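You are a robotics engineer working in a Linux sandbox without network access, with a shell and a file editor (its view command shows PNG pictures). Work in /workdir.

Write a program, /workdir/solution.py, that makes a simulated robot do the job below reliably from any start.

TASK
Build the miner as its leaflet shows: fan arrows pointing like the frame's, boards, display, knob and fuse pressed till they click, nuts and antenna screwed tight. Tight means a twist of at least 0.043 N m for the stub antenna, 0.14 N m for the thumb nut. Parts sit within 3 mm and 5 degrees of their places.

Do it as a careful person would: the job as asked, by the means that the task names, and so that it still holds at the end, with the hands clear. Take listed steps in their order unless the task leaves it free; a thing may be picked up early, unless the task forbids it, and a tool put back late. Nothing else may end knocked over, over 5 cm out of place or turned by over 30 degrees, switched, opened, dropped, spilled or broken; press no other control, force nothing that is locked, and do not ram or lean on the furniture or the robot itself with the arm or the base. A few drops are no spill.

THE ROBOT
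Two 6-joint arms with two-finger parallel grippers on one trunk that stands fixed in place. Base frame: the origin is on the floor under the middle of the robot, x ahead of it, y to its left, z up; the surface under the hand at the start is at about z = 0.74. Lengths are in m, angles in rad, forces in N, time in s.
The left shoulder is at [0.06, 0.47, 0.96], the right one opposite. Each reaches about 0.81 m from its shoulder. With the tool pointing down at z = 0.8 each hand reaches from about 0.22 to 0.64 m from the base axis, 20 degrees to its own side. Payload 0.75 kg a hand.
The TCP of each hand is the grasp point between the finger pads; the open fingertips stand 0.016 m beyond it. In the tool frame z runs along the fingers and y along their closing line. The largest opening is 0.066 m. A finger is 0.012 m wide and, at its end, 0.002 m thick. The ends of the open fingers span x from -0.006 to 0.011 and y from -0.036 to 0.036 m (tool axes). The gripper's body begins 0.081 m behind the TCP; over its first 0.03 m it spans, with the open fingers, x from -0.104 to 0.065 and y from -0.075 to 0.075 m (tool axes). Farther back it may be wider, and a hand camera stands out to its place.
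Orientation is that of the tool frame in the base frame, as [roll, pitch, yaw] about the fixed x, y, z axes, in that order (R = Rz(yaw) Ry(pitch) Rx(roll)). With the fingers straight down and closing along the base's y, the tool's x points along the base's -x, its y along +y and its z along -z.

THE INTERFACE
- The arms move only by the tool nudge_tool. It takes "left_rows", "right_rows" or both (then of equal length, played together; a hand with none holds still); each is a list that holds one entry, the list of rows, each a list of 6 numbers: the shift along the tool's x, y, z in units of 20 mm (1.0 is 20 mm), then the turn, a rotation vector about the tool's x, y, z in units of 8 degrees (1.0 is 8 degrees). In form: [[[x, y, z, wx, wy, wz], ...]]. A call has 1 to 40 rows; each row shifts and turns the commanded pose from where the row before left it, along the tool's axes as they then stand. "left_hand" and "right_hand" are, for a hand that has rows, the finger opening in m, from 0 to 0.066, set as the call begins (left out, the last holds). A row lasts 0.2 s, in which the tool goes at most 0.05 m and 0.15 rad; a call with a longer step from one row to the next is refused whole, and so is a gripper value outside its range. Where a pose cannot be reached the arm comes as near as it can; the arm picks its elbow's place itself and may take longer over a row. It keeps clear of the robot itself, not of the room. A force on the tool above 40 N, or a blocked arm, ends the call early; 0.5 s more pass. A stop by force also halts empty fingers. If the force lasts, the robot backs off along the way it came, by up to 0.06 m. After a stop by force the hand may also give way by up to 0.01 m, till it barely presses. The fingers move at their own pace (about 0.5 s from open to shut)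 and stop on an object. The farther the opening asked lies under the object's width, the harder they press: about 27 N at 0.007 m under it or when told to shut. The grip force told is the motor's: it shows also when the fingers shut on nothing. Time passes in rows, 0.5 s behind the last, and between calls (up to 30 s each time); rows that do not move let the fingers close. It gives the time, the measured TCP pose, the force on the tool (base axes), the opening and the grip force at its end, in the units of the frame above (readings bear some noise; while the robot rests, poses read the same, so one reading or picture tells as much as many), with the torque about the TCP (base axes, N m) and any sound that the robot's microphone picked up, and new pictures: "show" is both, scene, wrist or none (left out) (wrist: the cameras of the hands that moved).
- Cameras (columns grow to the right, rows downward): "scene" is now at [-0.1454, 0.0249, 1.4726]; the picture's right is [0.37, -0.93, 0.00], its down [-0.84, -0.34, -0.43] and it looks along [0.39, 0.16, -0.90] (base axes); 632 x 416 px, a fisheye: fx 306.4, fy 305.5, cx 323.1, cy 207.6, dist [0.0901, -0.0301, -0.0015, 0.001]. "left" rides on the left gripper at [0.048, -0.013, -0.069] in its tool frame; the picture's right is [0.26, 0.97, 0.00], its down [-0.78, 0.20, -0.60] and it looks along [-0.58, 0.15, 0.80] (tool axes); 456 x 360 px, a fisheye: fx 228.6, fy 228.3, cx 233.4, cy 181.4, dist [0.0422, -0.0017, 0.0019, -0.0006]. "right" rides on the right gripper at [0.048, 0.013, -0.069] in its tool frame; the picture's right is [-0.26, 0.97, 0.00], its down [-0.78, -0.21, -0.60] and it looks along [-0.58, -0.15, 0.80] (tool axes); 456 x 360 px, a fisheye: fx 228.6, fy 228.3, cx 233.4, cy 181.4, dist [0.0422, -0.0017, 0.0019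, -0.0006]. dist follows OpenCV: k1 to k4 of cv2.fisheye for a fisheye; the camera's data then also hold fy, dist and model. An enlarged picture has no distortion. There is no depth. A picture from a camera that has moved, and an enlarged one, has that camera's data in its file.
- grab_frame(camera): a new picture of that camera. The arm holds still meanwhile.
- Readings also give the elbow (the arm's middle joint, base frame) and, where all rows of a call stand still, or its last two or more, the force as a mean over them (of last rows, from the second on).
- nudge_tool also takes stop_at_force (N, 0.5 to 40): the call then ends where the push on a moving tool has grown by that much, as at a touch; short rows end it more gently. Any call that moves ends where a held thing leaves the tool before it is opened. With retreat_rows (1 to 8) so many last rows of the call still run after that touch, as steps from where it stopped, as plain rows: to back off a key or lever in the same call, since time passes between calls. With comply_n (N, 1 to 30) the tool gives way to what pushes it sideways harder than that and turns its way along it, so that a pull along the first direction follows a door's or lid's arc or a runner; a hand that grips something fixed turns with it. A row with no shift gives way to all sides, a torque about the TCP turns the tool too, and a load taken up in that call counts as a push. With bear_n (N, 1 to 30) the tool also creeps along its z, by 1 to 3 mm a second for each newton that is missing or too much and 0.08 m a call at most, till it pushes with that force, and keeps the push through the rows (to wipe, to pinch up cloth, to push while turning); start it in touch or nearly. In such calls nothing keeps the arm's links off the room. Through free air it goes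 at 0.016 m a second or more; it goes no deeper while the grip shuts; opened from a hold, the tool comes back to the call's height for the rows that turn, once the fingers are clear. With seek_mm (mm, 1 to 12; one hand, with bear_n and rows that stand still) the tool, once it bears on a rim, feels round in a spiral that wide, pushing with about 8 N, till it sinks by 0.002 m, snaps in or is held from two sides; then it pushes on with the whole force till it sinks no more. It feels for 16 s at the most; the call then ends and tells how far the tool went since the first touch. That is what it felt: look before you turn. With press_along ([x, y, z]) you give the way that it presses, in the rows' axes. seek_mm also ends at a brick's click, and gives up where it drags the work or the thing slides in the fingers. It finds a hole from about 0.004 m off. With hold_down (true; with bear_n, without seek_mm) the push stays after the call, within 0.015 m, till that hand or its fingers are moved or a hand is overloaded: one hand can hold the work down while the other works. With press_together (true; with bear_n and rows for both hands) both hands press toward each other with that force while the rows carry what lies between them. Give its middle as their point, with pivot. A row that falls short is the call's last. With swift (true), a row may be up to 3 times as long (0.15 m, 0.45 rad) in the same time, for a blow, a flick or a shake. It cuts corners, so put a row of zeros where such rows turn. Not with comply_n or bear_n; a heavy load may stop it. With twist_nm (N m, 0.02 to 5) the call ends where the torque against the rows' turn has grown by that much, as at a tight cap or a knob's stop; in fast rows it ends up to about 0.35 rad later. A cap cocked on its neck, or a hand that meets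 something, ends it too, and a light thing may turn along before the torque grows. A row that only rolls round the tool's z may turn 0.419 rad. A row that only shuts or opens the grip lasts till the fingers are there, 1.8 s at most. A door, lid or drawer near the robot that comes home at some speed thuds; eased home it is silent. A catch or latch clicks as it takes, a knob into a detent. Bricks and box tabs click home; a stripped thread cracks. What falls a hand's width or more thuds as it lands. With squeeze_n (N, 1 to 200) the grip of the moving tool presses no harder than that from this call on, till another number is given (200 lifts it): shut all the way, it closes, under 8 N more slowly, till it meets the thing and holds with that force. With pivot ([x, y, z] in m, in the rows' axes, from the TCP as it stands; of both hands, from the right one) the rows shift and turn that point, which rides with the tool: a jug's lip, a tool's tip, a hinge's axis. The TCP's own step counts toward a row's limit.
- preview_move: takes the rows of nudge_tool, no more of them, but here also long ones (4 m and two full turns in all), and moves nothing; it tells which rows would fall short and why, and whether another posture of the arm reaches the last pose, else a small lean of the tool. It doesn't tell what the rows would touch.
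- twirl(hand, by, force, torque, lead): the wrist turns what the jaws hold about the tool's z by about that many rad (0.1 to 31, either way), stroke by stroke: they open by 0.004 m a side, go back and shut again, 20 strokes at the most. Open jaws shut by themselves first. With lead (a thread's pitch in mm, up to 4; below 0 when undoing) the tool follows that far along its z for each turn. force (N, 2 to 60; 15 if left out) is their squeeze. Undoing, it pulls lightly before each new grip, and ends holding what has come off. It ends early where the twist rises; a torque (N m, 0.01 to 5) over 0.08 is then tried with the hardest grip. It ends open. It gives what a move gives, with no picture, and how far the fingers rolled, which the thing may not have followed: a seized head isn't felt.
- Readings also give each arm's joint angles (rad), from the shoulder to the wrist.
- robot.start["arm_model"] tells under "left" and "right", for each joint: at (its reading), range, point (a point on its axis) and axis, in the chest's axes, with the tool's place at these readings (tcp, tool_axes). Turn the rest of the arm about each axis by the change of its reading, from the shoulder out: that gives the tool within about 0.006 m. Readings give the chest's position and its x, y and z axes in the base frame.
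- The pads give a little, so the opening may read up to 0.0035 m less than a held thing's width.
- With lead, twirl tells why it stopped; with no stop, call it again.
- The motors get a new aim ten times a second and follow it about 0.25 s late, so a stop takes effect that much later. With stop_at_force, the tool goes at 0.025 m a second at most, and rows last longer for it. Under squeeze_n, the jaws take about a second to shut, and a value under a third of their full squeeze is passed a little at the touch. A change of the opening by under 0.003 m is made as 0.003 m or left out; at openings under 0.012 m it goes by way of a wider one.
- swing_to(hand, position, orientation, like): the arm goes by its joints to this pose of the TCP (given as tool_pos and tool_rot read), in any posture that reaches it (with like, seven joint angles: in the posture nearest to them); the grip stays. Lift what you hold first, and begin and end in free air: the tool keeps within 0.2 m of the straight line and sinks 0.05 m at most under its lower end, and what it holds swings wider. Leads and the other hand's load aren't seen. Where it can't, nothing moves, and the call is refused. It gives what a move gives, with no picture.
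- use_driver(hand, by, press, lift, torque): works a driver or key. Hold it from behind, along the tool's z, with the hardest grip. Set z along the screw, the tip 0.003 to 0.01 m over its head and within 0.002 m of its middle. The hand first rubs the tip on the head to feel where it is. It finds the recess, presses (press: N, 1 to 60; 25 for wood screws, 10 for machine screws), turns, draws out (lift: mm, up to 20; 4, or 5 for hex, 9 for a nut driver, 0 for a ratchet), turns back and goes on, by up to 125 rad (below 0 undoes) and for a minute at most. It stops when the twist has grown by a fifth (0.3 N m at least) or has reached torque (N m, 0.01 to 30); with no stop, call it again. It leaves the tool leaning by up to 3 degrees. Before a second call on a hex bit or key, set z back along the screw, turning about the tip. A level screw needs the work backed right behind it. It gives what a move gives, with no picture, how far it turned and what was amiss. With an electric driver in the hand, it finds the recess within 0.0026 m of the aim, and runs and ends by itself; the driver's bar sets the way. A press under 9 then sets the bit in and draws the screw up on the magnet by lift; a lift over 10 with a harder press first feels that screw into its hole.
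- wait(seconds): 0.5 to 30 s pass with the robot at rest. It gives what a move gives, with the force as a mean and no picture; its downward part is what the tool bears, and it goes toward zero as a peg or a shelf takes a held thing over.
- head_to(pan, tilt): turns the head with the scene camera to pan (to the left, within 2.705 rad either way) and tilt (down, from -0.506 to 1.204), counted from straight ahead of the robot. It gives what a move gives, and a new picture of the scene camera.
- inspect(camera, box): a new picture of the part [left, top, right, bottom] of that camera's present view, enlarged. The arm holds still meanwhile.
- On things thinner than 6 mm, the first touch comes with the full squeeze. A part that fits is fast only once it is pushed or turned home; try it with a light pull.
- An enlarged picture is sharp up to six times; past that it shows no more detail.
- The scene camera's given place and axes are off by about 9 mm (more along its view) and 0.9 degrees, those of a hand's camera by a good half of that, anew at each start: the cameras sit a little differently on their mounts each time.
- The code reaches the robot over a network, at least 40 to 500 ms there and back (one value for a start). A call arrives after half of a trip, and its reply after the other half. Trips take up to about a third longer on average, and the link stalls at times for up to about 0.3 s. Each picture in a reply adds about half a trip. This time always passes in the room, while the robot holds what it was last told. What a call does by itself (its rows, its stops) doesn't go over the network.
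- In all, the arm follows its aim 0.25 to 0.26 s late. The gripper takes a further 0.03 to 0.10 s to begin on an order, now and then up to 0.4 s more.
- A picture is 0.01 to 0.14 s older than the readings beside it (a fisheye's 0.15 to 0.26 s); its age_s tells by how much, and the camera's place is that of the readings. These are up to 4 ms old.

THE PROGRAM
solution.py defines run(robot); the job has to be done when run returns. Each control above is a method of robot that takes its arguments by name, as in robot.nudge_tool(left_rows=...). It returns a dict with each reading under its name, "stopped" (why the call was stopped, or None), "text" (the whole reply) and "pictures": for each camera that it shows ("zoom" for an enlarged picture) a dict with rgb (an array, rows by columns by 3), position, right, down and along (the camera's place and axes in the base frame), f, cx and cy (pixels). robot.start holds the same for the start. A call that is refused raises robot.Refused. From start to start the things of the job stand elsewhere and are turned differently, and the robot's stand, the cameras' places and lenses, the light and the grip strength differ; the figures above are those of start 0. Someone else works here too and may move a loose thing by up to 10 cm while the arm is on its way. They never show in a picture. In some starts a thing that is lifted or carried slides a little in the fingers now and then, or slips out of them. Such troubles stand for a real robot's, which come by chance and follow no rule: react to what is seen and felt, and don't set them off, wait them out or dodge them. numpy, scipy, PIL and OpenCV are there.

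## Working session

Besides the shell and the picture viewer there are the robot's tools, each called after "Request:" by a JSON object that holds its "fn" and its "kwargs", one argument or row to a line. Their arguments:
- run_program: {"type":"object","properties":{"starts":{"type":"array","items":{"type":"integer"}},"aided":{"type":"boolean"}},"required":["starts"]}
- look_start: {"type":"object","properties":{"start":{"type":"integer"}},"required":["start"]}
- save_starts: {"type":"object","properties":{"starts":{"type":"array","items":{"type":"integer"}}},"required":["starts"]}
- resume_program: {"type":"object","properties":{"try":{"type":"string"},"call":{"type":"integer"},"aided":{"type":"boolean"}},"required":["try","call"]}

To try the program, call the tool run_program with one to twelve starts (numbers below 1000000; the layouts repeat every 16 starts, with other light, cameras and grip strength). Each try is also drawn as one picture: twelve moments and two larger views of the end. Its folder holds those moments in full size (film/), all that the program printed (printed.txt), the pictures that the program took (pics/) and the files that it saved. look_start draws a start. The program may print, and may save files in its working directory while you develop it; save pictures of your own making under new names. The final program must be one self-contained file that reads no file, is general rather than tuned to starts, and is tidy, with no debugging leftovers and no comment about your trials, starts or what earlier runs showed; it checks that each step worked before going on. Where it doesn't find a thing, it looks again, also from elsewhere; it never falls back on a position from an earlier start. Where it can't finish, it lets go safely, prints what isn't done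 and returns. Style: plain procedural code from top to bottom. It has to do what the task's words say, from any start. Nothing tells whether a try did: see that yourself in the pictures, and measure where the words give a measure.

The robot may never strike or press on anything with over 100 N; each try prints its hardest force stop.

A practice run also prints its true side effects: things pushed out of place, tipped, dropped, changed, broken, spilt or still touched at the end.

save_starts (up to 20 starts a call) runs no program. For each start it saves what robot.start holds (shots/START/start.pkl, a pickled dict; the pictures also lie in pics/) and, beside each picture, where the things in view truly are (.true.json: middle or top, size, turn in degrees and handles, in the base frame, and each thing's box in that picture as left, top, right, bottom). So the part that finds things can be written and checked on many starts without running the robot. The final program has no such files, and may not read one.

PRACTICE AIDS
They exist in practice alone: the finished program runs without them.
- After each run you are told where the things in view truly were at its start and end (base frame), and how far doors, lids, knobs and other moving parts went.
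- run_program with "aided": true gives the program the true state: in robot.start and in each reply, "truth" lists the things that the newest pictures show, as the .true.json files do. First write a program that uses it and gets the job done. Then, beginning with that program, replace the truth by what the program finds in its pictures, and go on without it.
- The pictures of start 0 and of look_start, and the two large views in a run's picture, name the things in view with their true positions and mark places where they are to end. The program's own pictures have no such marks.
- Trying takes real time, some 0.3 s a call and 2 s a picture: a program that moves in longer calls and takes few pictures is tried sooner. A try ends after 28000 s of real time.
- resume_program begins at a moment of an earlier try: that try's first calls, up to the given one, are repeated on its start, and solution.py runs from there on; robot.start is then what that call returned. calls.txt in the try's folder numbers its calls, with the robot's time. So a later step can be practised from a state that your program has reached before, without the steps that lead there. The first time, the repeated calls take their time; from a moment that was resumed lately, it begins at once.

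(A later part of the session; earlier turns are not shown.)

```bash
cd /workdir; cat src/72_choose.py
```

```text
# ---------------------------------------------------------------- choosing hand, grasp and place

FERRY_COST, NO_PLAN = 5.0, Record(cost=np.inf, action=None)
CELL, CORNER = 2 * MM, np.array([0.0, -0.8])


def strain(arm, T):
    """How awkward it is to hold the tool at the poses T; infinite where the arm cannot."""
    q = posture(arm, T)
    lean, spare = np.arccos(np.clip(-T[..., 2, 2], -1, 1)), leeway(arm, q)
    cost = (lean / (25 * DEG)) ** 2 + (np.maximum(0.95 - q[..., 2], 0) / 0.33) ** 2 + (np.maximum(0.2 - spare, 0) / 0.15) ** 2
    return np.where(spare > 0.02, cost, np.inf)


def least_opening(width):
    return np.clip(width + 7, 13, 66)


def hold_costs(arm, k, places, above, scene=None, usable=True):
    """The cost of each grasp (columns) of a part at each place (rows) and `above` it, with its room in the scene."""
    cost = np.full((len(places), len(k.grasps)), np.inf)
    for g in np.flatnonzero(usable & np.isfinite(k.extra) & ((places[:, 2, :3] @ k.grasps[:, :3, 2].T).min(0) < -0.4)):
        T = places @ k.grasps[g]
        cost[:, g] = strain(arm, np.array([T, raised(T, above)])).max(0)
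    for width in np.unique(k.widths) if scene is not None else ():
        i, g = np.nonzero(np.isfinite(cost) & (k.widths == width))
        if len(i):
            room = hand_room(arm, places[i] @ k.grasps[g], least_opening(width), scene)
            cost[i, g] += np.where(room > 0.1 * MM, (np.maximum(3 * MM - room, 0) / (3 * MM)) ** 2, np.inf)
    return cost + k.extra


def clearance(thing):
    """How high over its grasp the hand has to be for the fingertips to pass over a thing."""
    return (thing.model.high[2] - (thing.kind.grasps[0] @ FINGERTIPS)[2, 3]) / MM + 20 + 8 * thing.tumbled


DEPTHS = np.r_[-42, -28, -16, -9.8:4.5, 5.4, 7, 9, 12]
STEEP_LEANS = (0, -20, 20, -35, 35, -46, 46, -58, 58)


def pinch_sites(k, T):
    """Where the fingers can shut on a part at the pose T.

    Gives the width, the part's pose in axes that have y across it and z upward, and x, top and bottom in these."""
    for axes, *sides in k.blocks:
        low, high = np.reshape(sides, (3, 2)).T
        for across in np.eye(3)[["xyz".index(axis) for axis in axes]]:
            up = unit(T[2, :3] * (1 - across) + 1e-9 * np.roll(across, 1))
            R = np.array([np.cross(across, up), across, up])
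            points = (np.array(list(product(*np.linspace(low, high, 25).T))) - (low + high) / 2) @ R.T
            reach = points[:, 0].max()
            for x in reach * np.array([0, -0.8, 0.8, -0.33, 0.33][:1 + 2 * (reach > 12) + 2 * (reach > 40)]):
                heights = points[np.abs(points[:, 0] - x) < 3, 2]
                yield across @ (high - low), pose(R=R) @ at(*-(low + high) / 2), x, heights.max(), heights.min()


def with_pinches(job, name, T, scene):
    """A sort of part with more grasps, which suit the way it lies at the pose T and go as deep as there is room."""
    k, holds = KINDS[name], []
    for width, lying, x, top, bottom in pinch_sites(k, T):
        depths = DEPTHS[DEPTHS < top - bottom + 6]
        ways = np.array([[G for G, *_ in grasps(width, x, 0, top - depth, ALONG_Y, STEEP_LEANS, lying=lying)]
                         for depth in depths])
        for way in ways.swapaxes(0, 1):
            depth = 0
            if (T @ way[0])[2, 2] < -0.4:
                round_hand = hand_room(job.arms[0], T @ way, least_opening(width), scene)
                from_part = distances(carried(way, hand_dots(1, round(width + 1))[0]), [(k.model, pose())]).min(-1)
                depth = max(depths[np.logical_and.accumulate((round_hand > 0.4 * MM) & (from_part > -0.3 * MM))], default=0)
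            G = way[np.argmax(depths == depth)]
            off_centre = abs(lying[0, :3] @ ((G @ FINGERTIPS)[:3, 3] - k.model.middle)) / (40 * MM)
            holds.append((G, width, False, 2 + off_centre + (max(5 - depth, 0) / 1.5) ** 2 if depth > 1 else np.inf))
    fields = ("grasps", "widths", "fine", "extra")
    more = {field: np.concatenate([vars(k)[field], values]) for field, values in zip(fields, zip(*holds))}
    log('  pinches', name, Counter([round(h[1], 1) for h in holds if np.isfinite(h[3])]))  #D
    return Record(**{**vars(k), **more, "off_table": {}})


SKEWS = np.array([0, 18, -18, 36, -36]) * DEG


def starts(thing):
    """The turns in which a thing can be taken. A small one may also be taken askew, as it swings round between the fingers."""
    k = thing.kind
    if thing.rack or len(k.turns) > 2 or norm(k.model.high - k.model.low) > 0.1:
        return k.turns
    pivots = (thing.T @ k.turns @ k.grasps[0] @ FINGERTIPS)[:, :3, 3]
    return np.concatenate([inv(thing.T) @ pose(pivots, rz(a)) @ pose(-pivots) @ thing.T @ k.turns for a in SKEWS])


def failures(arm, k):
    """How often each grasp has failed. They count against it, so that a new try goes differently."""
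    return np.array([arm.failed[k.name, g] for g in range(len(k.grasps))])


def holder_of(job, thing):
    """The holder in which a fuse stands, if any. A fuse that sits tight there is taken by its ends, from the side."""
    upright = thing.name == "fuse" and tilt(thing.T) < 10 * DEG
    return next((t for t in loose(job, "holder") if upright and distances(thing.T[:3, 3], [(t.model, t.T)]) < 3 * MM), None)


def pick_costs(job, arm, thing, scene=None):
    """The cost of each grasp (columns) of a thing in each of its starts (rows)."""
    k = thing.kind
    if thing.state == "held":
        return np.where((np.arange(len(k.grasps)) == arm.grasp) & (arm.held is thing), 0, np.inf)[None]
    scene = obstacles(job, [thing]) if scene is None else scene
    costs = hold_costs(arm, k, thing.T @ starts(thing), clearance(thing), scene)
    skews = np.abs(SKEWS[np.arange(len(costs)) // len(k.turns), None])
    costs += np.where((skews > 0) & (k.widths > 12), np.inf, skews / (5 * DEG))
    if not on_its_end(thing):
        costs[1:, len(KINDS[k.name].grasps):] = np.inf
    if holder_of(job, thing):
        costs += 20 * ((k.widths < 12) | (k.grasps[:, 2, 2] < -0.8) | ~k.fine)
    return costs + 2 * failures(arm, k)


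def cramp(arm, k, T):
    """The cost of fitting a part with the arm nearly stretched out, or with the hand too near the stand to push."""
    corners = hand_model(arm.side, 20).corners[-32:]
    room = distances(carried(raised(T, -k.push), corners), [(STAND, pose())]).min(-1)
    return (np.maximum(12 * MM - room, 0) / (10 * MM)) ** 2 + (np.maximum(0.8 - posture(arm, T)[:, 2], 0) / 0.1) ** 2


def seat_costs(arm, k, seats, scene=None):
    """The cost of each grasp (last axis) in each turn of a part on each of the seats."""
    places = raised(seats[:, None] @ k.turns, k.drop)
    usable = k.fine & ((k.twist == 0) | (k.grasps[:, 2, 2] < -0.999))
    cost = hold_costs(arm, k, places.reshape(-1, 4, 4), k.depth + 14, scene, usable).reshape(len(seats), len(k.turns), -1)
    seat, turn, g = np.nonzero(np.isfinite(cost))
    cost[seat, turn, g] += cramp(arm, k, places[seat, turn] @ k.grasps[g])
    if k.twist and len(k.turns) > 2:
        cost += np.abs(STROKE - arm.side * posture(arm, places[:, :, None] @ k.grasps)[..., 5]) / 2
    return cost


def free_seats(job, k):
    taken = [t.place for t in fitted(job, k.name)]
    return [n for n in range(len(k.seats)) if n not in taken]


def on_its_thread(thing):
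    return bool(thing.rack and thing.kind.twist)


def seats_for(job, thing):
    """The seats that a thing may go to."""
    k = thing.kind
    nearest = norm((fitted(job, k.base)[0].T @ k.seats - thing.T)[:, :3, 3]).argmin()
    return [nearest] if on_its_thread(thing) else free_seats(job, k)


def seat_options(job, arm, thing):
    k = thing.kind
    seats = fitted(job, k.base)[0].T @ k.seats[seats_for(job, thing)]
    return seat_costs(arm, k, seats, obstacles(job, [thing])) + failures(arm, k)


def easiest_pick(job, thing):
    costs = np.array([pick_costs(job, arm, thing) for arm in job.arms])
    arm, start, g = np.unravel_index(costs.argmin(), costs.shape)
    if np.isinf(costs.min()):
        raise Trouble("no hand can take the %s" % thing.name)
    return Record(thing=thing, arm=job.arms[arm], grasp=g, start=starts(thing)[start])


def direct_plan(job, thing):
    """The easiest way to take a thing to a seat in one go. Each try that has failed in the present hold counts against that."""
    plans = []
    for arm in job.arms:
        picks, seats = pick_costs(job, arm, thing), seat_options(job, arm, thing)
        picks += 3 * arm.tries ** 2 * (arm.held is thing)
        g = (picks.min(0) + 1.5 * seats.min((0, 1))).argmin()
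        place, turned = np.unravel_index(seats[..., g].argmin(), seats.shape[:2])
        plans.append(Record(thing=thing, arm=arm, grasp=g, cost=picks[:, g].min() + 1.5 * seats[..., g].min(),
                            start=starts(thing)[picks[:, g].argmin()], action=screw_on if on_its_thread(thing) else fit_part,
                            place=seats_for(job, thing)[place], turned=thing.kind.turns[turned]))
    return cheapest(plans)


def table_map(scene):
    """How far each cell of the table is from the things of a scene."""
    free = np.ones((500, 800), np.uint8)
    for m, T in scene:
        cells = np.round((apply(T, m.outline)[:, :2] - CORNER) / CELL).astype(np.int32)
        cv2.fillConvexPoly(free, cv2.convexHull(cells[:, ::-1].copy()), 0)
    return cv2.distanceTransform(free, cv2.DIST_L2, 5) * CELL


def footprint_room(table, m, places):
    sides = [np.linspace(a, b, int((b - a) / (12 * MM)) + 2) for a, b in zip(m.low, m.high)]
    points = np.array(np.meshgrid(sides[0], sides[1], sides[2][[0, -1]])).reshape(3, -1).T
    cells = np.round((carried(places, points)[..., :2] - CORNER) / CELL).astype(int)
    return table[tuple(np.moveaxis(np.clip(cells, 0, np.array(table.shape) - 1), -1, 0))].min(-1)


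def table_spots(xs, ys, turns):
    x, y, yaw = (a.ravel() for a in np.meshgrid(xs, ys, np.arange(turns) * 2 * np.pi / turns))
    return pose(np.c_[x, y, np.full(len(x), TABLE)], rz(yaw))


def off_table(side, k, level):
    """Which grasps of a part keep the hand off the table. `level` is that row of the part's pose which gives heights."""
    if (side, *level) not in k.off_table:
        hands = (hand_dots(side, round(least_opening(width))) for width in k.widths)
        k.off_table[(side, *level)] = np.array([(apply(G, dots) @ level[:3] + level[3] - extra).min() > TABLE + 0.1 * MM
                                                for G, (dots, extra) in zip(k.grasps, hands)])
    return k.off_table[(side, *level)]


def spot_costs(arm, thing, spots, scene=None, usable=True):
    """The cost of each grasp (columns) of a thing on each spot (rows) of the table, which is taken as bare without a scene."""
    usable = usable & off_table(arm.side, thing.kind, spots[0, 2].round(5))
    return hold_costs(arm, thing.kind, spots, clearance(thing), scene, usable)


def crowding(room):
    return (np.maximum(55 * MM - room, 0) / (25 * MM)) ** 2


def ferry_plan(job, thing, spots, later, reserved=()):
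    """The easiest way to set a thing down on one of the spots; later(spots, scene) is what each will cost afterwards."""
    scene = obstacles(job, [thing]) + list(reserved)
    room, on_deck = footprint_room(table_map(scene), thing.model, spots), spots[:, 2, 3] > DECK_TOP - 5 * MM
    awkward = np.where(on_deck, 7, crowding(room)) + 2 * norm(spots[:, :2, 3] - thing.T[:2, 3])
    spots, awkward = spots[on_deck | (room > 14 * MM)], awkward[on_deck | (room > 14 * MM)]
    picks = [(arm, pick_costs(job, arm, thing)) for arm in job.arms]
    picks = [(arm, costs) for arm, costs in picks if np.isfinite(costs).any() and len(spots)]
    options, extra = [], later(spots, None) + awkward if picks else 0
    for arm, costs in picks:
        both = costs.min(0) + spot_costs(arm, thing, spots, None, np.isfinite(costs.min(0)))
        options += [(least, n, arm, costs) for n, least in enumerate(both.min(1) + extra)]
    best = NO_PLAN
    for count, (least, n, arm, costs) in enumerate(sorted(options, key=lambda o: o[0])):
        if least >= best.cost - 0.3 or count > (3000 if best is NO_PLAN else 150):
            break
        cost = costs.min(0) + spot_costs(arm, thing, spots[n:n + 1], scene, np.isfinite(costs.min(0)))[0] + awkward[n]
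        cost += later(spots[n:n + 1], scene) if cost.min() < best.cost else 0
        if cost.min() < best.cost:
            g = cost.argmin()
            best = Record(thing=thing, arm=arm, grasp=g, start=starts(thing)[costs[:, g].argmin()], cost=cost[g],
                          action=set_down, spot=spots[n])
    return best


def resting_spots(rest):
    return table_spots(np.arange(0.25, 0.58, 0.025), np.arange(-0.45, 0.46, 0.03), 12) @ rest


def staging_spots(job, k):
    """Where a part may wait for a new grasp: on the table, or, if it is small, on one of two bare places of the deck."""
    small = (k.model.high - k.model.low)[:2].max() < 21 * MM
    on_deck = [deck.T @ at(x, y, 2, rz(np.arange(24) * 15 * DEG)) @ k.rests[0]
               for deck in fitted(job, "deck") if small for x, y in ((-58, -6), (50, 8))]
    return np.concatenate([resting_spots(k.rests[0]), *on_deck])


def some_turns(k):
    return k.turns[::max(len(k.turns) // 6, 1)]


def onward_costs(job, thing, seats):
    """Tells what it costs to take a thing from a spot onward, given the cost of each grasp there for each arm."""
    return lambda spots, scene: np.min([(spot_costs(arm, thing, spots @ turned, scene, np.isfinite(seat)) + 1.5 * seat).min(1)
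                                        for arm, seat in zip(job.arms, seats) for turned in some_turns(thing.kind)], axis=0)


def aside_plan(job, thing, reserved=()):
    """The easiest way to put a thing where it is handy and in nobody's way.

    If it cannot be set upright, it is laid so that the next grasp can bring it nearer to that, or at least is easy."""
    k = thing.kind
    plans = [ferry_plan(job, thing, resting_spots(rest), onward_costs(job, thing, (0, 0)), reserved) for rest in k.rests]
    for n, spots in enumerate(map(resting_spots, k.falls if cheapest(plans) is NO_PLAN else ())):
        then, righting = Record(**{**vars(thing), "kind": with_pinches(job, k.name, spots[0], [])}), [30 * len(k.rests)] * 2
        for step, rest in enumerate(k.rests and k.rests + k.falls[:min(n, 1)]):
            costs = [spot_costs(arm, then, resting_spots(rest)).min(0) + 15 * step for arm in job.arms]
            righting = np.minimum(righting, np.transpose(costs))
        plans.append(ferry_plan(job, thing, spots, onward_costs(job, then, np.transpose(righting)), reserved))
    return cheapest(plans)


def passing_room(mover, hold, width, still, its_hold, its_width):
    """The room that a hand has, on its way to or from a hold on a part, beside the other hand that holds the part."""
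    body = [(hand_model(still.side, round(its_width)), its_hold)]
    ways = ((width, 0), (least_opening(width + 5), 0), (least_opening(width + 5), 12), (least_opening(width + 5), 28))
    return min((distances(apply(hold @ at(z=-back), dots), body) - extra).min()
               for dots, extra, back in [(*hand_dots(mover.side, round(opening)), back) for opening, back in ways])


def meeting_costs(arm, T, back):
    """The cost of each tool pose in mid air, to which the hand has to come from its own side and from `back` behind it."""
    cost, facing = np.full(len(T), np.inf), (arm.side * T[:, 1, 2] < -0.1) & (T[:, 2, 2] < 0.2)
    cost[facing] = np.maximum(strain(arm, T[facing]), strain(arm, T[facing] @ at(z=-back)))
    return cost


def handover_plan(job, thing, giver):
    """The easiest way for a hand to pass a thing to the other one, so that this holds it as its seat needs."""
    k, taker, scene = thing.kind, other(job, giver), obstacles(job, [thing])
    picks, seats = pick_costs(job, giver, thing), seat_options(job, taker, thing).min((0, 1))
    places = np.array(np.meshgrid((0.36, 0.46), (-0.12, 0, 0.12), (0.92, 1.0, 1.08))).reshape(3, -1).T
    meetings = pose(np.repeat(places, 1500, axis=0), Rotation.random(1500 * len(places), random_state=0).as_matrix())
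    risk = 10 * (meetings[:, 2, 3] - 0.92) + crowding(footprint_room(table_map(scene), KNOB, meetings)) / 2
    meetings = meetings @ pose(-k.model.middle)
    gives = [(g, meeting_costs(giver, meetings @ k.grasps[g], 40) + picks[:, g].min() + risk)
             for g in np.flatnonzero(np.isfinite(picks.min(0)))]
    takes = [(h, turned, meeting_costs(taker, meetings @ turned @ k.grasps[h], clearance(thing) + 30) + 1.5 * seats[h])
             for h in np.flatnonzero(np.isfinite(seats)) for turned in k.turns if gives]
    best = NO_PLAN
    for (g, give), (h, turned, take) in sorted(product(gives, takes), key=lambda pair: (pair[0][-1] + pair[1][-1]).min()):
        if (give + take).min() >= best.cost:
            break
        holds = (giver, k.grasps[g], k.widths[g]), (taker, turned @ k.grasps[h], k.widths[h])
        room = min(passing_room(*holds[0], *holds[1]), passing_room(*holds[1], *holds[0]))
        order = np.argsort(give + take)[:30 * (room > 1.5 * MM)]
        cost = (give + take)[order] + (max(12 * MM - room, 0) / (3 * MM)) ** 2
        if len(order) and cost[0] < best.cost:
            cost[np.any([hand_room(arm, meetings[order] @ hold, 66, scene) < 25 * MM for arm, hold, _ in holds], axis=0)] = np.inf
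            if cost.min() < best.cost:
                best = Record(thing=thing, arm=giver, grasp=g, start=starts(thing)[picks[:, g].argmin()], cost=cost.min(),
                              action=hand_over, meeting=meetings[order[cost.argmin()]], turned=turned, next_grasp=h)
                best.room = room  #D
    return best


def shove_plan(job, thing):
    """The easiest way to push a thing over the table, with shut fingers, to where there is more room round it."""
    scene, dots, best = obstacles(job, [thing]), apply(thing.T, thing.kind.dots), NO_PLAN
    table, later = table_map(scene), onward_costs(job, thing, (0, 0))
    yaw, lean = (a.ravel() for a in np.meshgrid(np.arange(0, 360, 15) * DEG, np.array(LEANS) * DEG))
    for way in rz(np.arange(0, 360, 15) * DEG)[:, :, 0]:
        steps = np.arange(0, 71, 10)[:, None] * MM * way
        room = footprint_room(table, thing.model, shifted(thing.T, steps))
        if room.min() < min(room[0] - 2 * MM, 10 * MM):
            continue
        behind = dots.mean(0) + (((dots - dots.mean(0)) @ way).min() - 10 * MM) * way
        T = raised(pose((*behind[:2], TABLE), pointing_down(yaw, lean)), 1 + 5 * np.abs(np.sin(lean))) @ inv(FINGERTIPS)
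        outcome = min(later(shifted(thing.T, steps[-2:-1]), scene)[0], 12) + 3 * crowding(room[-2])
        for arm in job.arms:
            cost = outcome + np.max([strain(arm, at_once) for at_once in (raised(T, 40), T, shifted(T, steps[-1]))], axis=0)
            for i in np.argsort(cost)[:np.sum(cost < best.cost)]:
                down = hand_room(arm, raised(T[i], np.array([2, 12, 25, 40])), 0, obstacles(job)).min()
                if down > 2 * MM and hand_room(arm, raised(shifted(T[i], steps), 2), 0, scene).min() > 2 * MM:
                    best = Record(thing=thing, arm=arm, cost=cost[i], action=shove, behind=T[i], shift=steps[-1])
                    break
    return best


def cheapest(plans):
    return min(plans, key=lambda plan: plan.cost, default=NO_PLAN)


def best_plan(job, things):
    """The easiest next move toward fitting one of these things: straight to a seat, to a handier spot, or to the other hand."""
    plan = cheapest(direct_plan(job, thing) for thing in things)
    for thing in [t for t in things if t.kind.rests and plan.cost > FERRY_COST]:
        seats = [seat_options(job, arm, thing).min((0, 1)) + FERRY_COST / 1.5 for arm in job.arms]
        plan = cheapest([plan, ferry_plan(job, thing, staging_spots(job, thing.kind), onward_costs(job, thing, seats))])
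    if np.isinf(plan.cost):
        plan = cheapest(handover_plan(job, thing, arm) for thing in things for arm in job.arms
                        if (thing.tumbled or not thing.kind.rests) and len(thing.kind.turns) <= 2)
    return plan


def seats_on_frame(k):
    return k.seats if k.base == "frame" else seats_on_frame(KINDS[k.base])[0] @ k.seats


def work_costs(job, places):
    """How hard the whole job would be with the frame at each of these places."""
    total = np.zeros(len(places))
    for k in list(KINDS.values())[1:]:
        seats = (places[:, None] @ seats_on_frame(k)).reshape(-1, 4, 4)
        plain = Record(**{**vars(k), "turns": k.turns[:2]})
        costs = 1.5 * np.stack([seat_costs(arm, plain, seats).min(1).reshape(len(places), len(k.seats), -1)
                                for arm in job.arms], 2)
        picks = [np.array([pick_costs(job, arm, t, []).min(0) for arm in job.arms]) for t in job.things if t.kind is k]
        picks += [np.array([[FERRY_COST], [0.0]])] * (len(k.seats) - len(picks))
        each = [(costs + (np.minimum(p, p.min() + FERRY_COST + 1) if k.rests else p)).min((2, 3)) for p in picks]
        total += np.min([sum(np.minimum(e[:, n], 100) for e, n in zip(each, order))
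                         for order in permutations(range(len(k.seats)))], axis=0)
    return total


MINER = model([box(BLACK, -85, 85, -48, 48, 0, 100), box(BLACK, -38, 34, -36, 34, 100, 115),
               box(BLACK, -71, -57, 17, 31, 100, 146)])


def can_take(job, thing, scene, ways=1):
    return sum(np.isfinite(pick_costs(job, arm, thing, scene)).sum() for arm in job.arms) >= ways


def work_place(job, frame):
    """Where the frame is best built on, and the loose parts that have to be moved first. Its own place is the first in line."""
    parts = [t for t in job.things if t is not frame and t.kind and t.kind.rests]
    fixed = obstacles(job, parts + [frame])
    places = table_spots(np.arange(0.26, 0.47, 0.02), np.arange(-0.08, 0.17, 0.02), 24)
    places = np.r_[frame.T[None], places[footprint_room(table_map(fixed), FRAME, places) > 20 * MM]]
    room = footprint_room(table_map(fixed), FRAME, places)
    near = np.reshape([footprint_room(table_map([(t.model, t.T)]), FRAME, places) for t in parts], (-1, len(places))) < 30 * MM
    near[:, 0] = False
    picks = [pick_costs(job, arm, frame).min(0) for arm in job.arms]
    least = work_costs(job, places) + (np.maximum(45 * MM - room, 0) / (15 * MM)) ** 2 + 4 * near.sum(0)
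    least[1:] += 3 + np.min([(p + spot_costs(arm, frame, places[1:])).min(1) for arm, p in zip(job.arms, picks)], axis=0)
    best, handy = NO_PLAN, [can_take(job, t, fixed) for t in parts]
    for n in np.argsort(least)[:60]:
        if least[n] >= best.cost:
            break
        if n and np.isinf([p + spot_costs(arm, frame, places[n:n + 1], fixed) for arm, p in zip(job.arms, picks)]).all():
            continue
        first = [t for t, flags, free in zip(parts, near, handy)
                 if flags[n] or (free and not can_take(job, t, fixed + [(MINER, places[n])], 2))]
        stuck = [t for t in first if not can_take(job, t, fixed + [(FRAME, frame.T)])]
        cost = least[n] + 4 * (len(first) - near[:, n].sum()) + 50 * len(stuck)
        if cost < best.cost:
            best = Record(cost=cost, T=places[n], new=n > 0, first=first)
    log('work place', best.T[:2, 3], heading(best.T) / DEG, best.cost, 'stay', least[0], [t.name for t in best.first])  #D
    return best
```

```bash
cd /workdir; cat src/75_handle.py
```

```text
# ---------------------------------------------------------------- picking up and setting down

def look_at(job, arm, thing):
    """Where a loose thing is, by the camera of the hand that is over it."""
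    k = thing.kind
    height, level = (1.5, 0.7) if thing.rack or on_table(k, thing.T) is not thing.T else (3.5, 6)
    shot, T = shoot(job, arm.eye, apply(thing.T, thing.model.outline), 9), thing.T
    for slack in (12, 4) if shot else ():
        item = sought(thing.model, T, spread((slack / 2, slack / 2, height), (level, level, slack / 2)), slack)
        locate(job, arm, [shot], [item], known_things(job, [thing]))
        T = item.T
        if slack < 5 and item.score > 0.33 + 0.1 * min(norm(item.step[:3]) / MM, 1):
            turned = T @ at(R=rz(np.pi))
            return turned if k.name == "fan" and fits_better(shot, k.model, T, turned, shot.hands) else T
    forget(job, thing)
    shot = shoot(job, arm.eye, thing.T[:3, 3], 120)
    if shot:
        add_missing(job, sort_colours(shot))
    raise Trouble("the %s is not where it was" % k.name)


def widest_opening(job, arm, T, width, most=20):
    """How wide the fingers are best opened about a thing at the tool pose T."""
    scene = obstacles(job)
    openings = [min(o, 66) for o in np.linspace(width + most, least_opening(width), 5)]
    rooms = [distances(carried(T, hand_dots(arm.side, round(o))[0]), scene).min() for o in openings]
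    return next(o for o, room in zip(openings, rooms) if room > min(4 * MM, max(rooms) - 0.3 * MM))


def way_out(T):
    """The direction nearest to straight up in which the fingers slide off a thing."""
    return unit(UP - T[2, 1] * T[:3, 1])


def descend(job, arm, T, way, opening):
    """Brings the open fingers round a thing to the tool pose T, after lining them up `way` millimetres before it."""
    tips = FINGERTIPS[:3, 3] + np.array([[-10, 0, 0], [10, 0, 0]]) * MM
    line(job, arm, shifted(T, (way + 10 * unit(way)) * MM), opening=opening)
    arm.bias = np.zeros(6)
    arrive(job, arm, shifted(T, way * MM), tips, 1.2)
    free = arm.force[2]
    for k in range(3):
        glide(job, arm, posture(arm, moved(T, arm.bias)))
        aside, over = lack(arm, T, tips)
        log('    descend', k, round(over, 1), round(aside, 1), round(arm.force[2] - free))  #D
        if arm.force[2] > free + 10 and over < 2:
            return ease_off(job, arm, arm.q)
        if k == 2 or (aside < 1.6 and -1.2 < over < 0.9):
            return
        arm.bias = np.clip(arm.bias + 0.8 * gap(tool(arm), T), -MOST_BIAS, MOST_BIAS)
        nudge(job, arm, way)


def sidle(job, arm, T):
    """Brings the widest opening round a flat thing that only just fits: one finger pushes it along as the other comes down."""
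    def stage_at(aside, roll):
        return raised(T @ FINGERTIPS @ at(y=33 + aside, R=rx(roll * DEG)) @ at(y=-33) @ inv(FINGERTIPS), -0.6)

    descend(job, arm, stage_at(4, 6), 12 * UP, 66)
    for aside, roll in ((-3, 6), (-5, 3), (-7, 0)):
        line(job, arm, moved(stage_at(aside, roll), arm.bias), pace=1)


def shut_on(job, arm, k, g, T, way):
    """Shuts the fingers on a part that they should hold by grasp number g at the tool pose T, or backs away empty."""
    actual, opening = gap(pose(), inv(T) @ tool(arm)), arm.opening
    set_fingers(job, arm, 0)
    log('  gripped', k.name, round(arm.opening, 1), 'of', k.widths[g], arm.squeeze, mmdeg(actual))  #D
    if not max(k.widths[g] - 4.5, 0.35) < arm.opening < k.widths[g] + 1.5:
        let_go(job, arm, opening, norm(way), unit(way))
        raise Trouble("the fingers missed the %s" % k.name)
    arm.width, arm.grasp, arm.tries = k.widths[g], g, 0
    arm.grip = inv(k.grasps[g] @ moved(pose(), actual * (1, 0, 1, 0, 1, 0)))


def take_hold(job, plan):
    """Brings a hand to a loose thing and shuts the fingers on it."""
    arm, thing, k = plan.arm, plan.thing, plan.thing.kind
    grasp, width, height, before = k.grasps[plan.grasp], k.widths[plan.grasp], clearance(thing), thing.T
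    T = thing.T @ plan.start @ grasp
    over = posture(arm, shifted(T, height * MM * way_out(T)))
    make_way(job, arm, [over, posture(arm, T)])
    travel(job, arm, over, calm=True, opening=widest_opening(job, arm, true_tool(arm, over), width, 45))
    seen = look_at(job, arm, thing)
    shift = gap(before, seen)
    if thing.rack:
        move_group([thing.rack] + racked(job, thing.rack), shifted(thing.rack.T, shift[:3]))
    thing.T = on_table(k, seen)
    if len(k.turns) > 2:
        seen = pose(seen[:3, 3], exp_rot(np.cross(before[:3, 2], thing.T[:3, 2])) @ before[:3, :3])
    elif thing.rack:
        seen = pose(seen[:3, 3], rz(heading(seen)))
    elif not k.fine[plan.grasp]:
        seen = pose(seen[:3, 3], thing.T[:3, :3])
    T = seen @ plan.start @ grasp
    if norm(shift[3:]) > 45 * DEG or np.isinf(strain(arm, T)):
        raise Trouble("the %s lies otherwise than it seemed to" % k.name)
    skew = norm(np.cross(grasp[:3, 1], (plan.start @ grasp)[:3, 1])) * (len(k.turns) <= 2)
    if width > 63:
        sidle(job, arm, T)
    else:
        opening = widest_opening(job, arm, shifted(T, (thing.T - seen)[:3, 3]), width + 24 * skew)
        descend(job, arm, T, (height - 15) * way_out(T), opening)
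    shut_on(job, arm, k, plan.grasp, T, height * way_out(T))


def stays_behind(job, arm, holder):
    """Lifts the hand a little and looks whether the holder stays on the table. If that is not seen, the hand goes back down."""
    start, scores = true_tool(arm, arm.goal), []
    line(job, arm, raised(start, 20), pace=6, calm=True)
    shots = [shoot(job, eye, apply(holder.T, holder.model.outline), 30) for eye in (job.head, arm.eye)]
    for height in (0, 20):
        item = sought(holder.model, raised(holder.T, height), spread((4, 4, 1.5), (2, 2, 4)), 14)
        locate(job, arm, [s for s in shots if s], [item])
        scores.append(item.score * (abs(item.step[2]) < 6 * MM))
    log('  holder stays/rises', scores)  #D
    stays = scores[0] > max(scores[1], 0.35)
    if not stays:
        line(job, arm, raised(start, -1), pace=3)
    return stays


def pick(job, plan):
    arm, thing, holder = plan.arm, plan.thing, holder_of(job, plan.thing)
    if thing.kind.blocks and sum(failures(a, thing.kind).sum() for a in job.arms) > 1:
        thing.tumbled = True
    arm.failed[thing.name, plan.grasp] += 1
    try:
        take_hold(job, plan)
    except Trouble:
        if thing.tumbled:
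            forget(job, thing)
        raise
    if holder and not stays_behind(job, arm, holder):
        let_go(job, arm, arm.width + 16, clearance(thing))
        raise Trouble("the %s is stuck in its holder" % thing.name)
    arm.failed[thing.name, plan.grasp] -= 1
    arm.held, thing.state, thing.rack = thing, "held", None
    lift_clear(job, arm, 38)


def lift_clear(job, arm, least):
    """Raises a hand straight up, by `least` millimetres or as much more as it takes to be free."""
    heights = np.arange(least, 125, 12)
    postures = posture(arm, raised(true_tool(arm, arm.goal), heights))
    room = np.where(leeway(arm, postures) > -0.05, np.minimum(arm_room(job, arm, postures), 9 * MM), -np.inf)
    if heights[room.argmax()]:
        line(job, arm, raised(true_tool(arm, arm.goal), heights[room.argmax()]), pace=6)


def draw_rack(job, plan, shift):
    """Slides a rack over the table by one of the parts that stand in it."""
    arm, rack = plan.arm, plan.thing.rack
    take_hold(job, plan)
    start = tool(arm)
    line(job, arm, shifted(true_tool(arm, arm.goal), shift), pace=2.5)
    move_group([rack] + racked(job, rack), shifted(rack.T, (tool(arm) - start)[:3, 3]))
    let_go(job, arm, least_opening(arm.width), clearance(plan.thing))


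def let_go(job, arm, opening, mm, way=None):
    """Opens the fingers and takes them so many millimetres away: upward, unless another `way` is given."""
    arm.held = None
    set_fingers(job, arm, opening, rows=3)
    line(job, arm, shifted(tool(arm), mm * MM * (way_out(tool(arm)) if way is None else way)), pace=6)


def in_hand(arm, looseness=1):
    doubt = spread((2 * looseness, 1, 2 * looseness), (1, 3 * looseness, 1), tool(arm)[:3, :3])
    return sought(arm.held.model, tool(arm) @ arm.grip, doubt, 6 * looseness)


def set_down(job, plan):
    arm, thing, spot = plan.arm, plan.thing, plan.spot
    over = posture(arm, raised(spot, 28) @ inv(arm.grip))
    make_way(job, arm, [over, posture(arm, spot @ inv(arm.grip))])
    travel(job, arm, over, pace=1.0, calm=True)
    part = in_hand(arm)
    shots = [shoot(job, eye, apply(part.T, thing.model.outline)) for eye in (arm.eye, job.head)]
    locate(job, arm, [s for s in shots if s], [part])
    if part.score > 0.4:
        arm.grip = inv(tool(arm)) @ part.T
    T = spot @ inv(arm.grip)
    sunk = max(0, (true_tool(arm, arm.goal) - tool(arm))[2, 3] / MM)
    line(job, arm, raised(T, 6 + sunk), raised(T, sunk - 4), pace=4)
    line(job, arm, raised(T, -3), pace=2)
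    thing.T, thing.state = pose((*(tool(arm) @ arm.grip)[:2, 3], spot[2, 3]), spot[:3, :3]), "loose"
    let_go(job, arm, widest_opening(job, arm, T, arm.width, 14), clearance(thing))


def hand_over(job, plan):
    """Passes a part from the hand that holds it to the other one, in mid air."""
    giver, taker, thing, k = plan.arm, other(job, plan.arm), plan.thing, plan.thing.kind
    hold, height = plan.turned @ k.grasps[plan.next_grasp], clearance(thing)
    opening, offer = least_opening(k.widths[plan.next_grasp] + 5), posture(giver, plan.meeting @ inv(giver.grip))
    make_way(job, giver, [offer])
    travel(job, giver, offer, pace=1.0, calm=True)
    if not passes(job, taker, posture(taker, plan.meeting @ hold @ at(z=-height - 30)), calm=True, opening=opening + 20):
        raise Trouble("there is no free way for the %s arm" % taker.name)
    stage(job, 'meet')  #D
    for looseness, back in ((3, height), (1, None)):
        part = in_hand(giver, looseness)
        part.cov += spread(1.5, 0.5)
        shots = [shoot(job, eye, apply(part.T, k.model.outline), 14) for eye in (giver.eye, job.head, taker.eye)]
        locate(job, taker, [s for s in shots if s], [part])
        if part.score < 0.35:
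            raise Trouble("the %s is not seen in the hand" % k.name)
        giver.grip, T = inv(tool(giver)) @ part.T, part.T @ hold
        if back:
            line(job, taker, T @ at(z=-back), calm=True)
    descend(job, taker, T, (15 - height) * T[:3, 2], opening)
    shut_on(job, taker, k, plan.next_grasp, T, -height * T[:3, 2])
    taker.held = thing
    let_go(job, giver, least_opening(giver.width + 5), 40, -tool(giver)[:3, 2])
    passes(job, giver, PARKED)


def shove(job, plan):
    """Pushes a thing over the table. It has to be found again afterwards."""
    arm, over = plan.arm, posture(plan.arm, raised(plan.behind, 40))
    make_way(job, arm, [over, posture(arm, shifted(plan.behind, plan.shift))])
    travel(job, arm, over, opening=0)
    descend(job, arm, plan.behind, 15 * UP, 0)
    forget(job, plan.thing)
    line(job, arm, moved(shifted(plan.behind, plan.shift), arm.bias), pace=3)
    line(job, arm, shifted(plan.behind, 0.9 * plan.shift + 40 * MM * UP), pace=6)


# ---------------------------------------------------------------- fitting a part

def measure(job, work, part, slack):
    """Looks at a part and at its seat with all three cameras. Gives the part's pose on the seat."""
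    k, base = work.thing.kind, work.base
    mouth = raised(work.local @ work.seat, min(k.depth, max(0, (part.T - work.local @ work.seat)[2, 3] / MM)))
    points = np.vstack([apply(part.T, k.model.outline), apply(mouth, k.model.outline[::2])])
    shots = [shoot(job, eye, points, 26) for eye in (other(job, work.arm).eye, job.head, work.arm.eye)]
    others = [t for t in miner(job) if t is not work.thing]
    whole = model([s for t in others if t is base or t.kind.base == base.name for s in placed(t.model, inv(base.T) @ t.T)])
    around = [(t.model, t.T) for t in others if t is not base and t.kind.base != base.name]
    target = sought(whole, base.T, spread((slack / 3, slack / 3, 1), (0.3, 0.3, slack / 6)), slack)
    for _ in range(2):
        locate(job, work.arm, [s for s in shots if s], [part, target], around)
        if max(norm(item.step[:3]) / MM + norm(item.step[3:]) / DEG for item in (part, target)) < 2.5:
            break
        part.slack = target.slack = 3
    job.doubt = 4 if target.score > 0.36 else 10
    if target.score <= 0.36:
        raise Trouble("the %s is not where it was" % base.name)
    move_group(miner(job), target.T @ inv(base.on_frame))
    work.local = target.T
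    return inv(work.local @ work.seat) @ part.T


def measure_held(job, work):
    """Finds how the part sits in the hand, where it may have slid, and gives its pose on the seat."""
    arm, k = work.arm, work.thing.kind
    for looseness in (1, 3):
        part = in_hand(arm, looseness)
        placed_at = measure(job, work, part, job.doubt)
        if part.score > 0.5:
            break
    if part.score < 0.33:
        raise Trouble("the %s is not seen in the hand" % k.name)
    log('  grip change', mmdeg(gap(pose(), inv(tool(arm) @ arm.grip) @ part.T)), 'on seat', mmdeg(gap(pose(), placed_at)))  #D
    if len(k.turns) > 2:
        upright = (tool(arm) @ arm.grip)[:3, :3]
        turned = log_rot(upright.T @ part.T[:3, :3])
        part.T = pose(part.T[:3, 3], upright @ exp_rot(turned * (1, 1, 0) * (norm(turned[:2]) > (6 if k.twist else 3) * DEG)))
    arm.grip = inv(tool(arm)) @ part.T
    return placed_at


def over_seat(work, mm):
    """The tool pose that holds the part so high over its seat."""
    return raised(work.local @ work.seat, mm) @ inv(work.arm.grip)


def pin_errors(k, placed_at):
    """How far the worst pin is beside its place, and how high the highest is over it, in millimetres."""
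    error = (apply(placed_at, k.pins) - k.pins) / MM
    return norm(error[:, :2]).max(), error[:, 2].max()


def has_entered(k, placed_at):
    aside, height = pin_errors(k, placed_at)
    log('  poked', aside, height - k.depth)  #D
    return aside < min(1.8, 0.2 + 0.8 * (k.depth - height)) and height < k.depth - 0.8


def dip_in(job, work, offset):
    """Lines the held part up over its seat and dips it in gently. Tells whether it is seen to have entered."""
    arm, k = work.arm, work.thing.kind
    gripping = k.push and k.depth < 20
    dip = 1.5 if gripping else 4.5 if k.depth > 20 else 3
    T = shifted(over_seat(work, k.depth + 2.5), offset)
    arrive(job, arm, T, apply(arm.grip, k.pins), 0.5)
    nudge(job, arm, ((T - tool(arm))[2, 3] / MM - 2.5 - dip) * UP)
    if gripping:
        bear(job, arm, arm.q, -9 * UP, rest=2)
    log('  poke', offset / MM, pin_errors(k, inv(work.local @ work.seat) @ tool(arm) @ arm.grip), arm.force)  #D
    return has_entered(k, measure_held(job, work))


def goes_home(job, work):
    """Takes a part that has entered down to its seat, unless it is screwed there. Tells whether it got there."""
    k = work.thing.kind
    if k.twist:
        return True
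    rest = lower(job, work, k.drop)
    return rest < 9 and press(job, work) if k.push else rest < 2.4


def insert(job, work):
    """Puts the held part in, feeling round for the place if it does not go in where it is seen to belong.

    If it enters but keeps stopping short, it is left there to be taken in another grasp."""
    arm, thing, k = work.arm, work.thing, work.thing.kind
    arm.bias, balks = np.zeros(6), 0
    for attempt, radius in enumerate((0, 0, 0, 0, 0.8, 0.8, 0.8, 1.2, 1.2, 1.5, 1.5)):
        entered = dip_in(job, work, radius * MM * rz(2.4 * attempt)[0])
        if entered and goes_home(job, work):
            return
        balks += entered
        if entered and balks > 1 and has_entered(k, measure_held(job, work)):
            thing.T, thing.state, thing.rack = work.base.T @ inv(work.local) @ tool(arm) @ arm.grip, "loose", miner(job)[0]
            let_go(job, arm, least_opening(arm.width), max(clearance(thing), 40))
            break
        rise = (over_seat(work, k.depth + 7) - tool(arm))[2, 3] / MM
        line(job, arm, raised(true_tool(arm, arm.goal), rise), pace=5, calm=entered)
        if entered:
            measure_held(job, work)
    arm.failed[k.name, arm.grasp] += 3
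    raise Trouble("the %s does not go in" % k.name)


def lower(job, work, height):
    """Slides the held part down in its guides. Gives how much it lacks of being `height` over its seat."""
    arm = work.arm
    while True:
        left = (tool(arm) - over_seat(work, height))[2, 3] / MM
        step = min(left, 22)
        if left < 0.6:
            return left
        glide(job, arm, posture(arm, moved(over_seat(work, height + left - step - 0.5), arm.bias)))
        rest = (tool(arm) - over_seat(work, height))[2, 3] / MM
        log('  lower', round(left, 1), '->', round(rest, 1), mmdeg(gap(over_seat(work, height), tool(arm))), arm.force)  #D
        if step == left or rest > left - step + 5:
            return rest


def press(job, work):
    """Pushes down, harder and harder, till it clicks. Tells whether it has."""
    arm, start = work.arm, tool(work.arm)

    def sunk():
        return posture(arm, raised(start, (tool(arm) - start)[2, 3] / MM))

    for force in np.arange(10, work.thing.kind.push + 1, 6):
        bear(job, arm, sunk(), -force * UP, rest=2)
        log('  press', force, mmdeg(gap(start, tool(arm))), arm.force, job.clicks > work.clicks)  #D
        if not arm.sure or job.clicks > work.clicks:
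            break
    ease_off(job, arm, sunk())
    return job.clicks > work.clicks


def rolled(arm, q, angle):
    """The posture q with the wrist at `angle`, counted in the direction that tightens a thread."""
    return np.r_[q[:5], -arm.side * angle]


def hold_down(job, arm, work, busy):
    """Sets a hand's shut fingers on the deck, away from the seat, so that the miner cannot slide or turn.

    Tells whether there was room for that."""
    spots = [(x, y, 2) for x in (-76, -50, 0, 50, 76) for y in (-36, -12, 12)] + [(x, 30, 27.9) for x in (-26, 26)]
    spots = apply(work.local, np.array(spots) * MM)
    n, yaw, lean = (a.ravel() for a in np.meshgrid(range(len(spots)), np.arange(0, 360, 20) * DEG, np.arange(-45, 46, 15) * DEG))
    T = pose(spots[n] + 5 * MM * np.abs(np.sin(lean))[:, None] * UP, pointing_down(yaw, lean)) @ inv(FINGERTIPS)
    cost = np.maximum(strain(arm, T), strain(arm, raised(T, 30))) + (0.15 / norm(spots[n] - (work.local @ work.seat)[:3, 3])) ** 2
    away = norm((T @ at(z=-120))[:, :2, 3] - (work.local @ work.seat)[:2, 3])
    order = [i for i in np.argsort(cost) if np.isfinite(cost[i]) and away[i] > 0.15]
    for first in range(0, len(order), 40):
        batch = T[order[first:first + 40]]
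        room = arm_room(job, arm, posture(arm, raised(batch, 10)), 0, busy)
        for press_at in batch[room > 7 * MM][:2]:
            log('  hold down', (inv(work.local) @ press_at @ FINGERTIPS)[:3, 3] / MM, press_at[:3, 2], room.max() / MM, first)  #D
            set_fingers(job, arm, 0, rows=2)
            over = posture(arm, raised(press_at, 30))
            if passes(job, arm, over) or (passes(job, arm, PARKED) and passes(job, arm, over)):
                glide(job, arm, posture(arm, raised(press_at, 6)))
                glide(job, arm, posture(arm, raised(press_at, -2)))
                bear(job, arm, arm.q, -12 * UP)
                return True
    log('  NO HELPER')  #D
    passes(job, arm, PARKED)
    return False


def on_thread(work, place):
    """The pose of the part that is being screwed down, on the upright axis through `place`."""
    k = work.thing.kind
    height = max(k.run - work.thread.turned, 0) * k.pitch / (2 * np.pi)
    return raised(pose((*place[:2, 3], (work.local @ work.seat)[2, 3])), height)


def round_thread(work, place, angle):
    """The tool pose that holds that part with the wrist at `angle`."""
    yaw = heading(true_tool(work.arm, rolled(work.arm, work.arm.q, angle)))
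    return on_thread(work, place) @ at(R=rz(yaw)) @ work.thing.kind.grasps[0]


def grip_on_thread(job, work, place, angle):
    """Lowers the open fingers round a part that is on its thread near `place`, and shuts them. Gives its pose."""
    arm, k = work.arm, work.thing.kind
    for attempt in range(3):
        part = sought(k.model, on_thread(work, place), spread((3, 3, 0.7 + attempt), 0.3), 8 + 4 * attempt)
        shots = [shoot(job, eye, apply(part.T, k.model.outline), 14) for eye in (arm.eye, job.head)[:attempt + 1]]
        locate(job, arm, [s for s in shots if s], [part])
        if part.score > 0.35:
            break
    else:
        raise Trouble("the %s is not seen on its thread" % k.name)
    height = (part.T - work.local @ work.seat)[2, 3] / MM
    if height > 2:
        work.thread.turned = min(work.thread.turned, k.run - (height - 2) * 2 * np.pi / k.pitch)
    log('    nut off home', (part.T - work.local @ work.seat)[:3, 3] / MM)  #D
    arrive(job, arm, round_thread(work, part.T, angle), FINGERTIPS[None, :3, 3], 1.3)
    set_fingers(job, arm, 0, rows=3)
    arm.width, arm.grip = k.widths[0], inv(k.grasps[0])
    if arm.opening < arm.width - 3:
        raise Trouble("the fingers missed the %s" % k.name)
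    return part.T


def grip_again(job, work, angle):
    """Lets go of that part, turns the wrist back to `angle` over it, and takes it again. Gives its pose."""
    arm, place = work.arm, tool(work.arm) @ work.arm.grip
    set_fingers(job, arm, arm.width + 18, rows=2)
    nudge(job, arm, 13 * UP)
    glide(job, arm, posture(arm, moved(raised(round_thread(work, place, angle), 13), arm.bias)))
    return grip_on_thread(job, work, place, angle)


def turn_on(job, work, place, step):
    """Turns the gripped part on by an angle, about the upright through `place`. Gives the twist that the wrist then feels."""
    arm = work.arm
    work.thread.turned += step
    glide(job, arm, posture(arm, moved(raised(round_thread(work, place, step - arm.side * arm.goal[5]), -1), arm.bias)))
    log('    turned', round(work.thread.turned, 1), arm.twist, arm.opening, arm.force)  #D
    return arm.twist


def runs_free(work):
    return work.thread.turned < work.thing.kind.run - 2.4


def spin_down(job, work, place):
    """Turns the part as far as the wrist goes or the thread surely runs free, and notes the twist of that."""
    step = min(STROKE + work.arm.side * work.arm.goal[5], work.thing.kind.run - 2 - work.thread.turned)
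    pieces = int(step / 2) + 1
    work.thread.idle += [turn_on(job, work, place, step / pieces) for _ in range(pieces)]


def tighten(job, work, place):
    """Turns the part on in a few short steps. Tells whether it has resisted, till the pads slipped round it or nearly so."""
    arm, twists = work.arm, []
    while len(twists) < 6 and arm.sure and arm.opening > arm.width - 2.4:
        twists.append(turn_on(job, work, place, 0.45))
        rise = np.interp(work.thread.turned - work.thing.kind.run, (6, 16), (0.07, 0.02))
        if len(twists) > 2 and np.mean(twists[-3:]) > np.clip(np.median(work.thread.idle), 0.04, 0.08) + rise:
            return True
    return False


def screw(job, work):
    """Turns the part in the fingers down its thread till it has resisted the hardest grip twice running."""
    arm, thing, helper, firm = work.arm, work.thing, other(job, work.arm), 0
    sweep = [rolled(arm, arm.q, angle) for angle in np.linspace(-STROKE, STROKE, 9)]
    make_way(job, arm, sweep)
    arm.held, thing.T, thing.state, thing.rack = None, work.base.T @ work.seat, "loose", miner(job)[0]
    if not work.thread.turned:
        spin_down(job, work, work.local @ work.seat)
    holding = hold_down(job, helper, work, sweep)
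    stage(job, 'held', work)  #D
    for _ in range(30):
        if holding and not helper.sure:
            glide(job, helper, helper.goal)
            bear(job, helper, helper.q, -12 * UP)
        if runs_free(work):
            grip_again(job, work, -STROKE)
            spin_down(job, work, work.local @ work.seat)
        else:
            firm = firm + 1 if tighten(job, work, grip_again(job, work, -1.4)) else 0
        if firm == 2:
            break
    set_fingers(job, arm, arm.width + 16, rows=2)
    nudge(job, helper, 30 * UP)
    if firm < 2:
        raise Stuck("the %s does not get tight" % thing.name)


def leave_fitted(job, work):
    """Lets go of a part on its seat and looks whether it stays there."""
    arm, thing, k = work.arm, work.thing, work.thing.kind
    thing.T, thing.on_frame = work.base.T @ work.seat, work.base.on_frame @ work.seat
    thing.state, thing.place, thing.rack = "fitted", work.place, miner(job)[0]
    let_go(job, arm, widest_opening(job, arm, thing.T @ inv(arm.grip), arm.width, 12), max(clearance(thing), 40))
    top = k.pins * (1, 1, 0) + k.model.high * UP
    for slack in (7, 3):
        part = sought(k.model, work.local @ work.seat, spread(slack / 3, 2), slack)
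        placed_at = measure(job, work, part, 10 if k.twist else 4)
        log('  FITTED' if slack > 3 else '  again', k.name, mmdeg(gap(pose(), placed_at)), round(part.score, 2))  #D
        off = norm(apply(placed_at, top) - top).max() / MM
        if k.push or k.twist or (part.score > 0.45 and off < 3 + thing.refits):
            return
        if slack > 3:
            first = part
    if first.score > 0.45:
        thing.T, thing.state, thing.refits = first.T, "loose", thing.refits + 1
        raise Trouble("the %s does not sit right" % k.name)


def new_work(job, plan):
    thing, k = plan.thing, plan.thing.kind
    base = fitted(job, k.base)[0]
    return Record(arm=plan.arm, thing=thing, base=base, local=base.T, place=plan.place, seat=k.seats[plan.place] @ plan.turned,
                  clicks=job.clicks, thread=job.threads.setdefault((k.name, plan.place), Record(turned=0.0, idle=[0.05])))


def hover(job, work, height, **options):
    """Brings the hand over a seat, and the other hand's camera to where it sees that."""
    arm, k = work.arm, work.thing.kind
    busy = [posture(arm, over_seat(work, mm)) for mm in (height - 2, 0, height / 2, height + 26)]
    make_way(job, arm, busy)
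    travel(job, arm, posture(arm, over_seat(work, height + 16)), pace=1.0, rest=0, **options)
    line(job, arm, over_seat(work, height), pace=5, calm=True)
    watch(job, other(job, arm), apply(raised(work.local @ work.seat, k.depth + 5), k.pins), busy)
    stage(job, 'hover', work)  #D


def fit_part(job, plan):
    work = new_work(job, plan)
    plan.arm.tries += 1
    hover(job, work, plan.thing.kind.depth + 14)
    measure_held(job, work)
    insert(job, work)
    if plan.thing.kind.twist:
        work.thread.turned = 0.0
        screw(job, work)
    leave_fitted(job, work)


def screw_on(job, plan):
    """Goes on with a part that has been left on its thread."""
    work, arm, k = new_work(job, plan), plan.arm, plan.thing.kind
    arm.grip, arm.bias = inv(k.grasps[0]), np.zeros(6)
    hover(job, work, clearance(plan.thing), opening=k.widths[0] + 24)
    part = sought(k.model, on_thread(work, work.local @ work.seat), spread(4, 2), 10)
    if norm(measure(job, work, part, 10)[:2, 3]) > 3 * MM or part.score < 0.35:
        lose(job, plan.thing)
        raise Trouble("the %s is not on its thread" % k.name)
    angle = -arm.side * arm.goal[5]
    line(job, arm, raised(round_thread(work, part.T, angle), 13), pace=5, calm=True)
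    grip_on_thread(job, work, part.T, angle)
    screw(job, work)
    leave_fitted(job, work)
```

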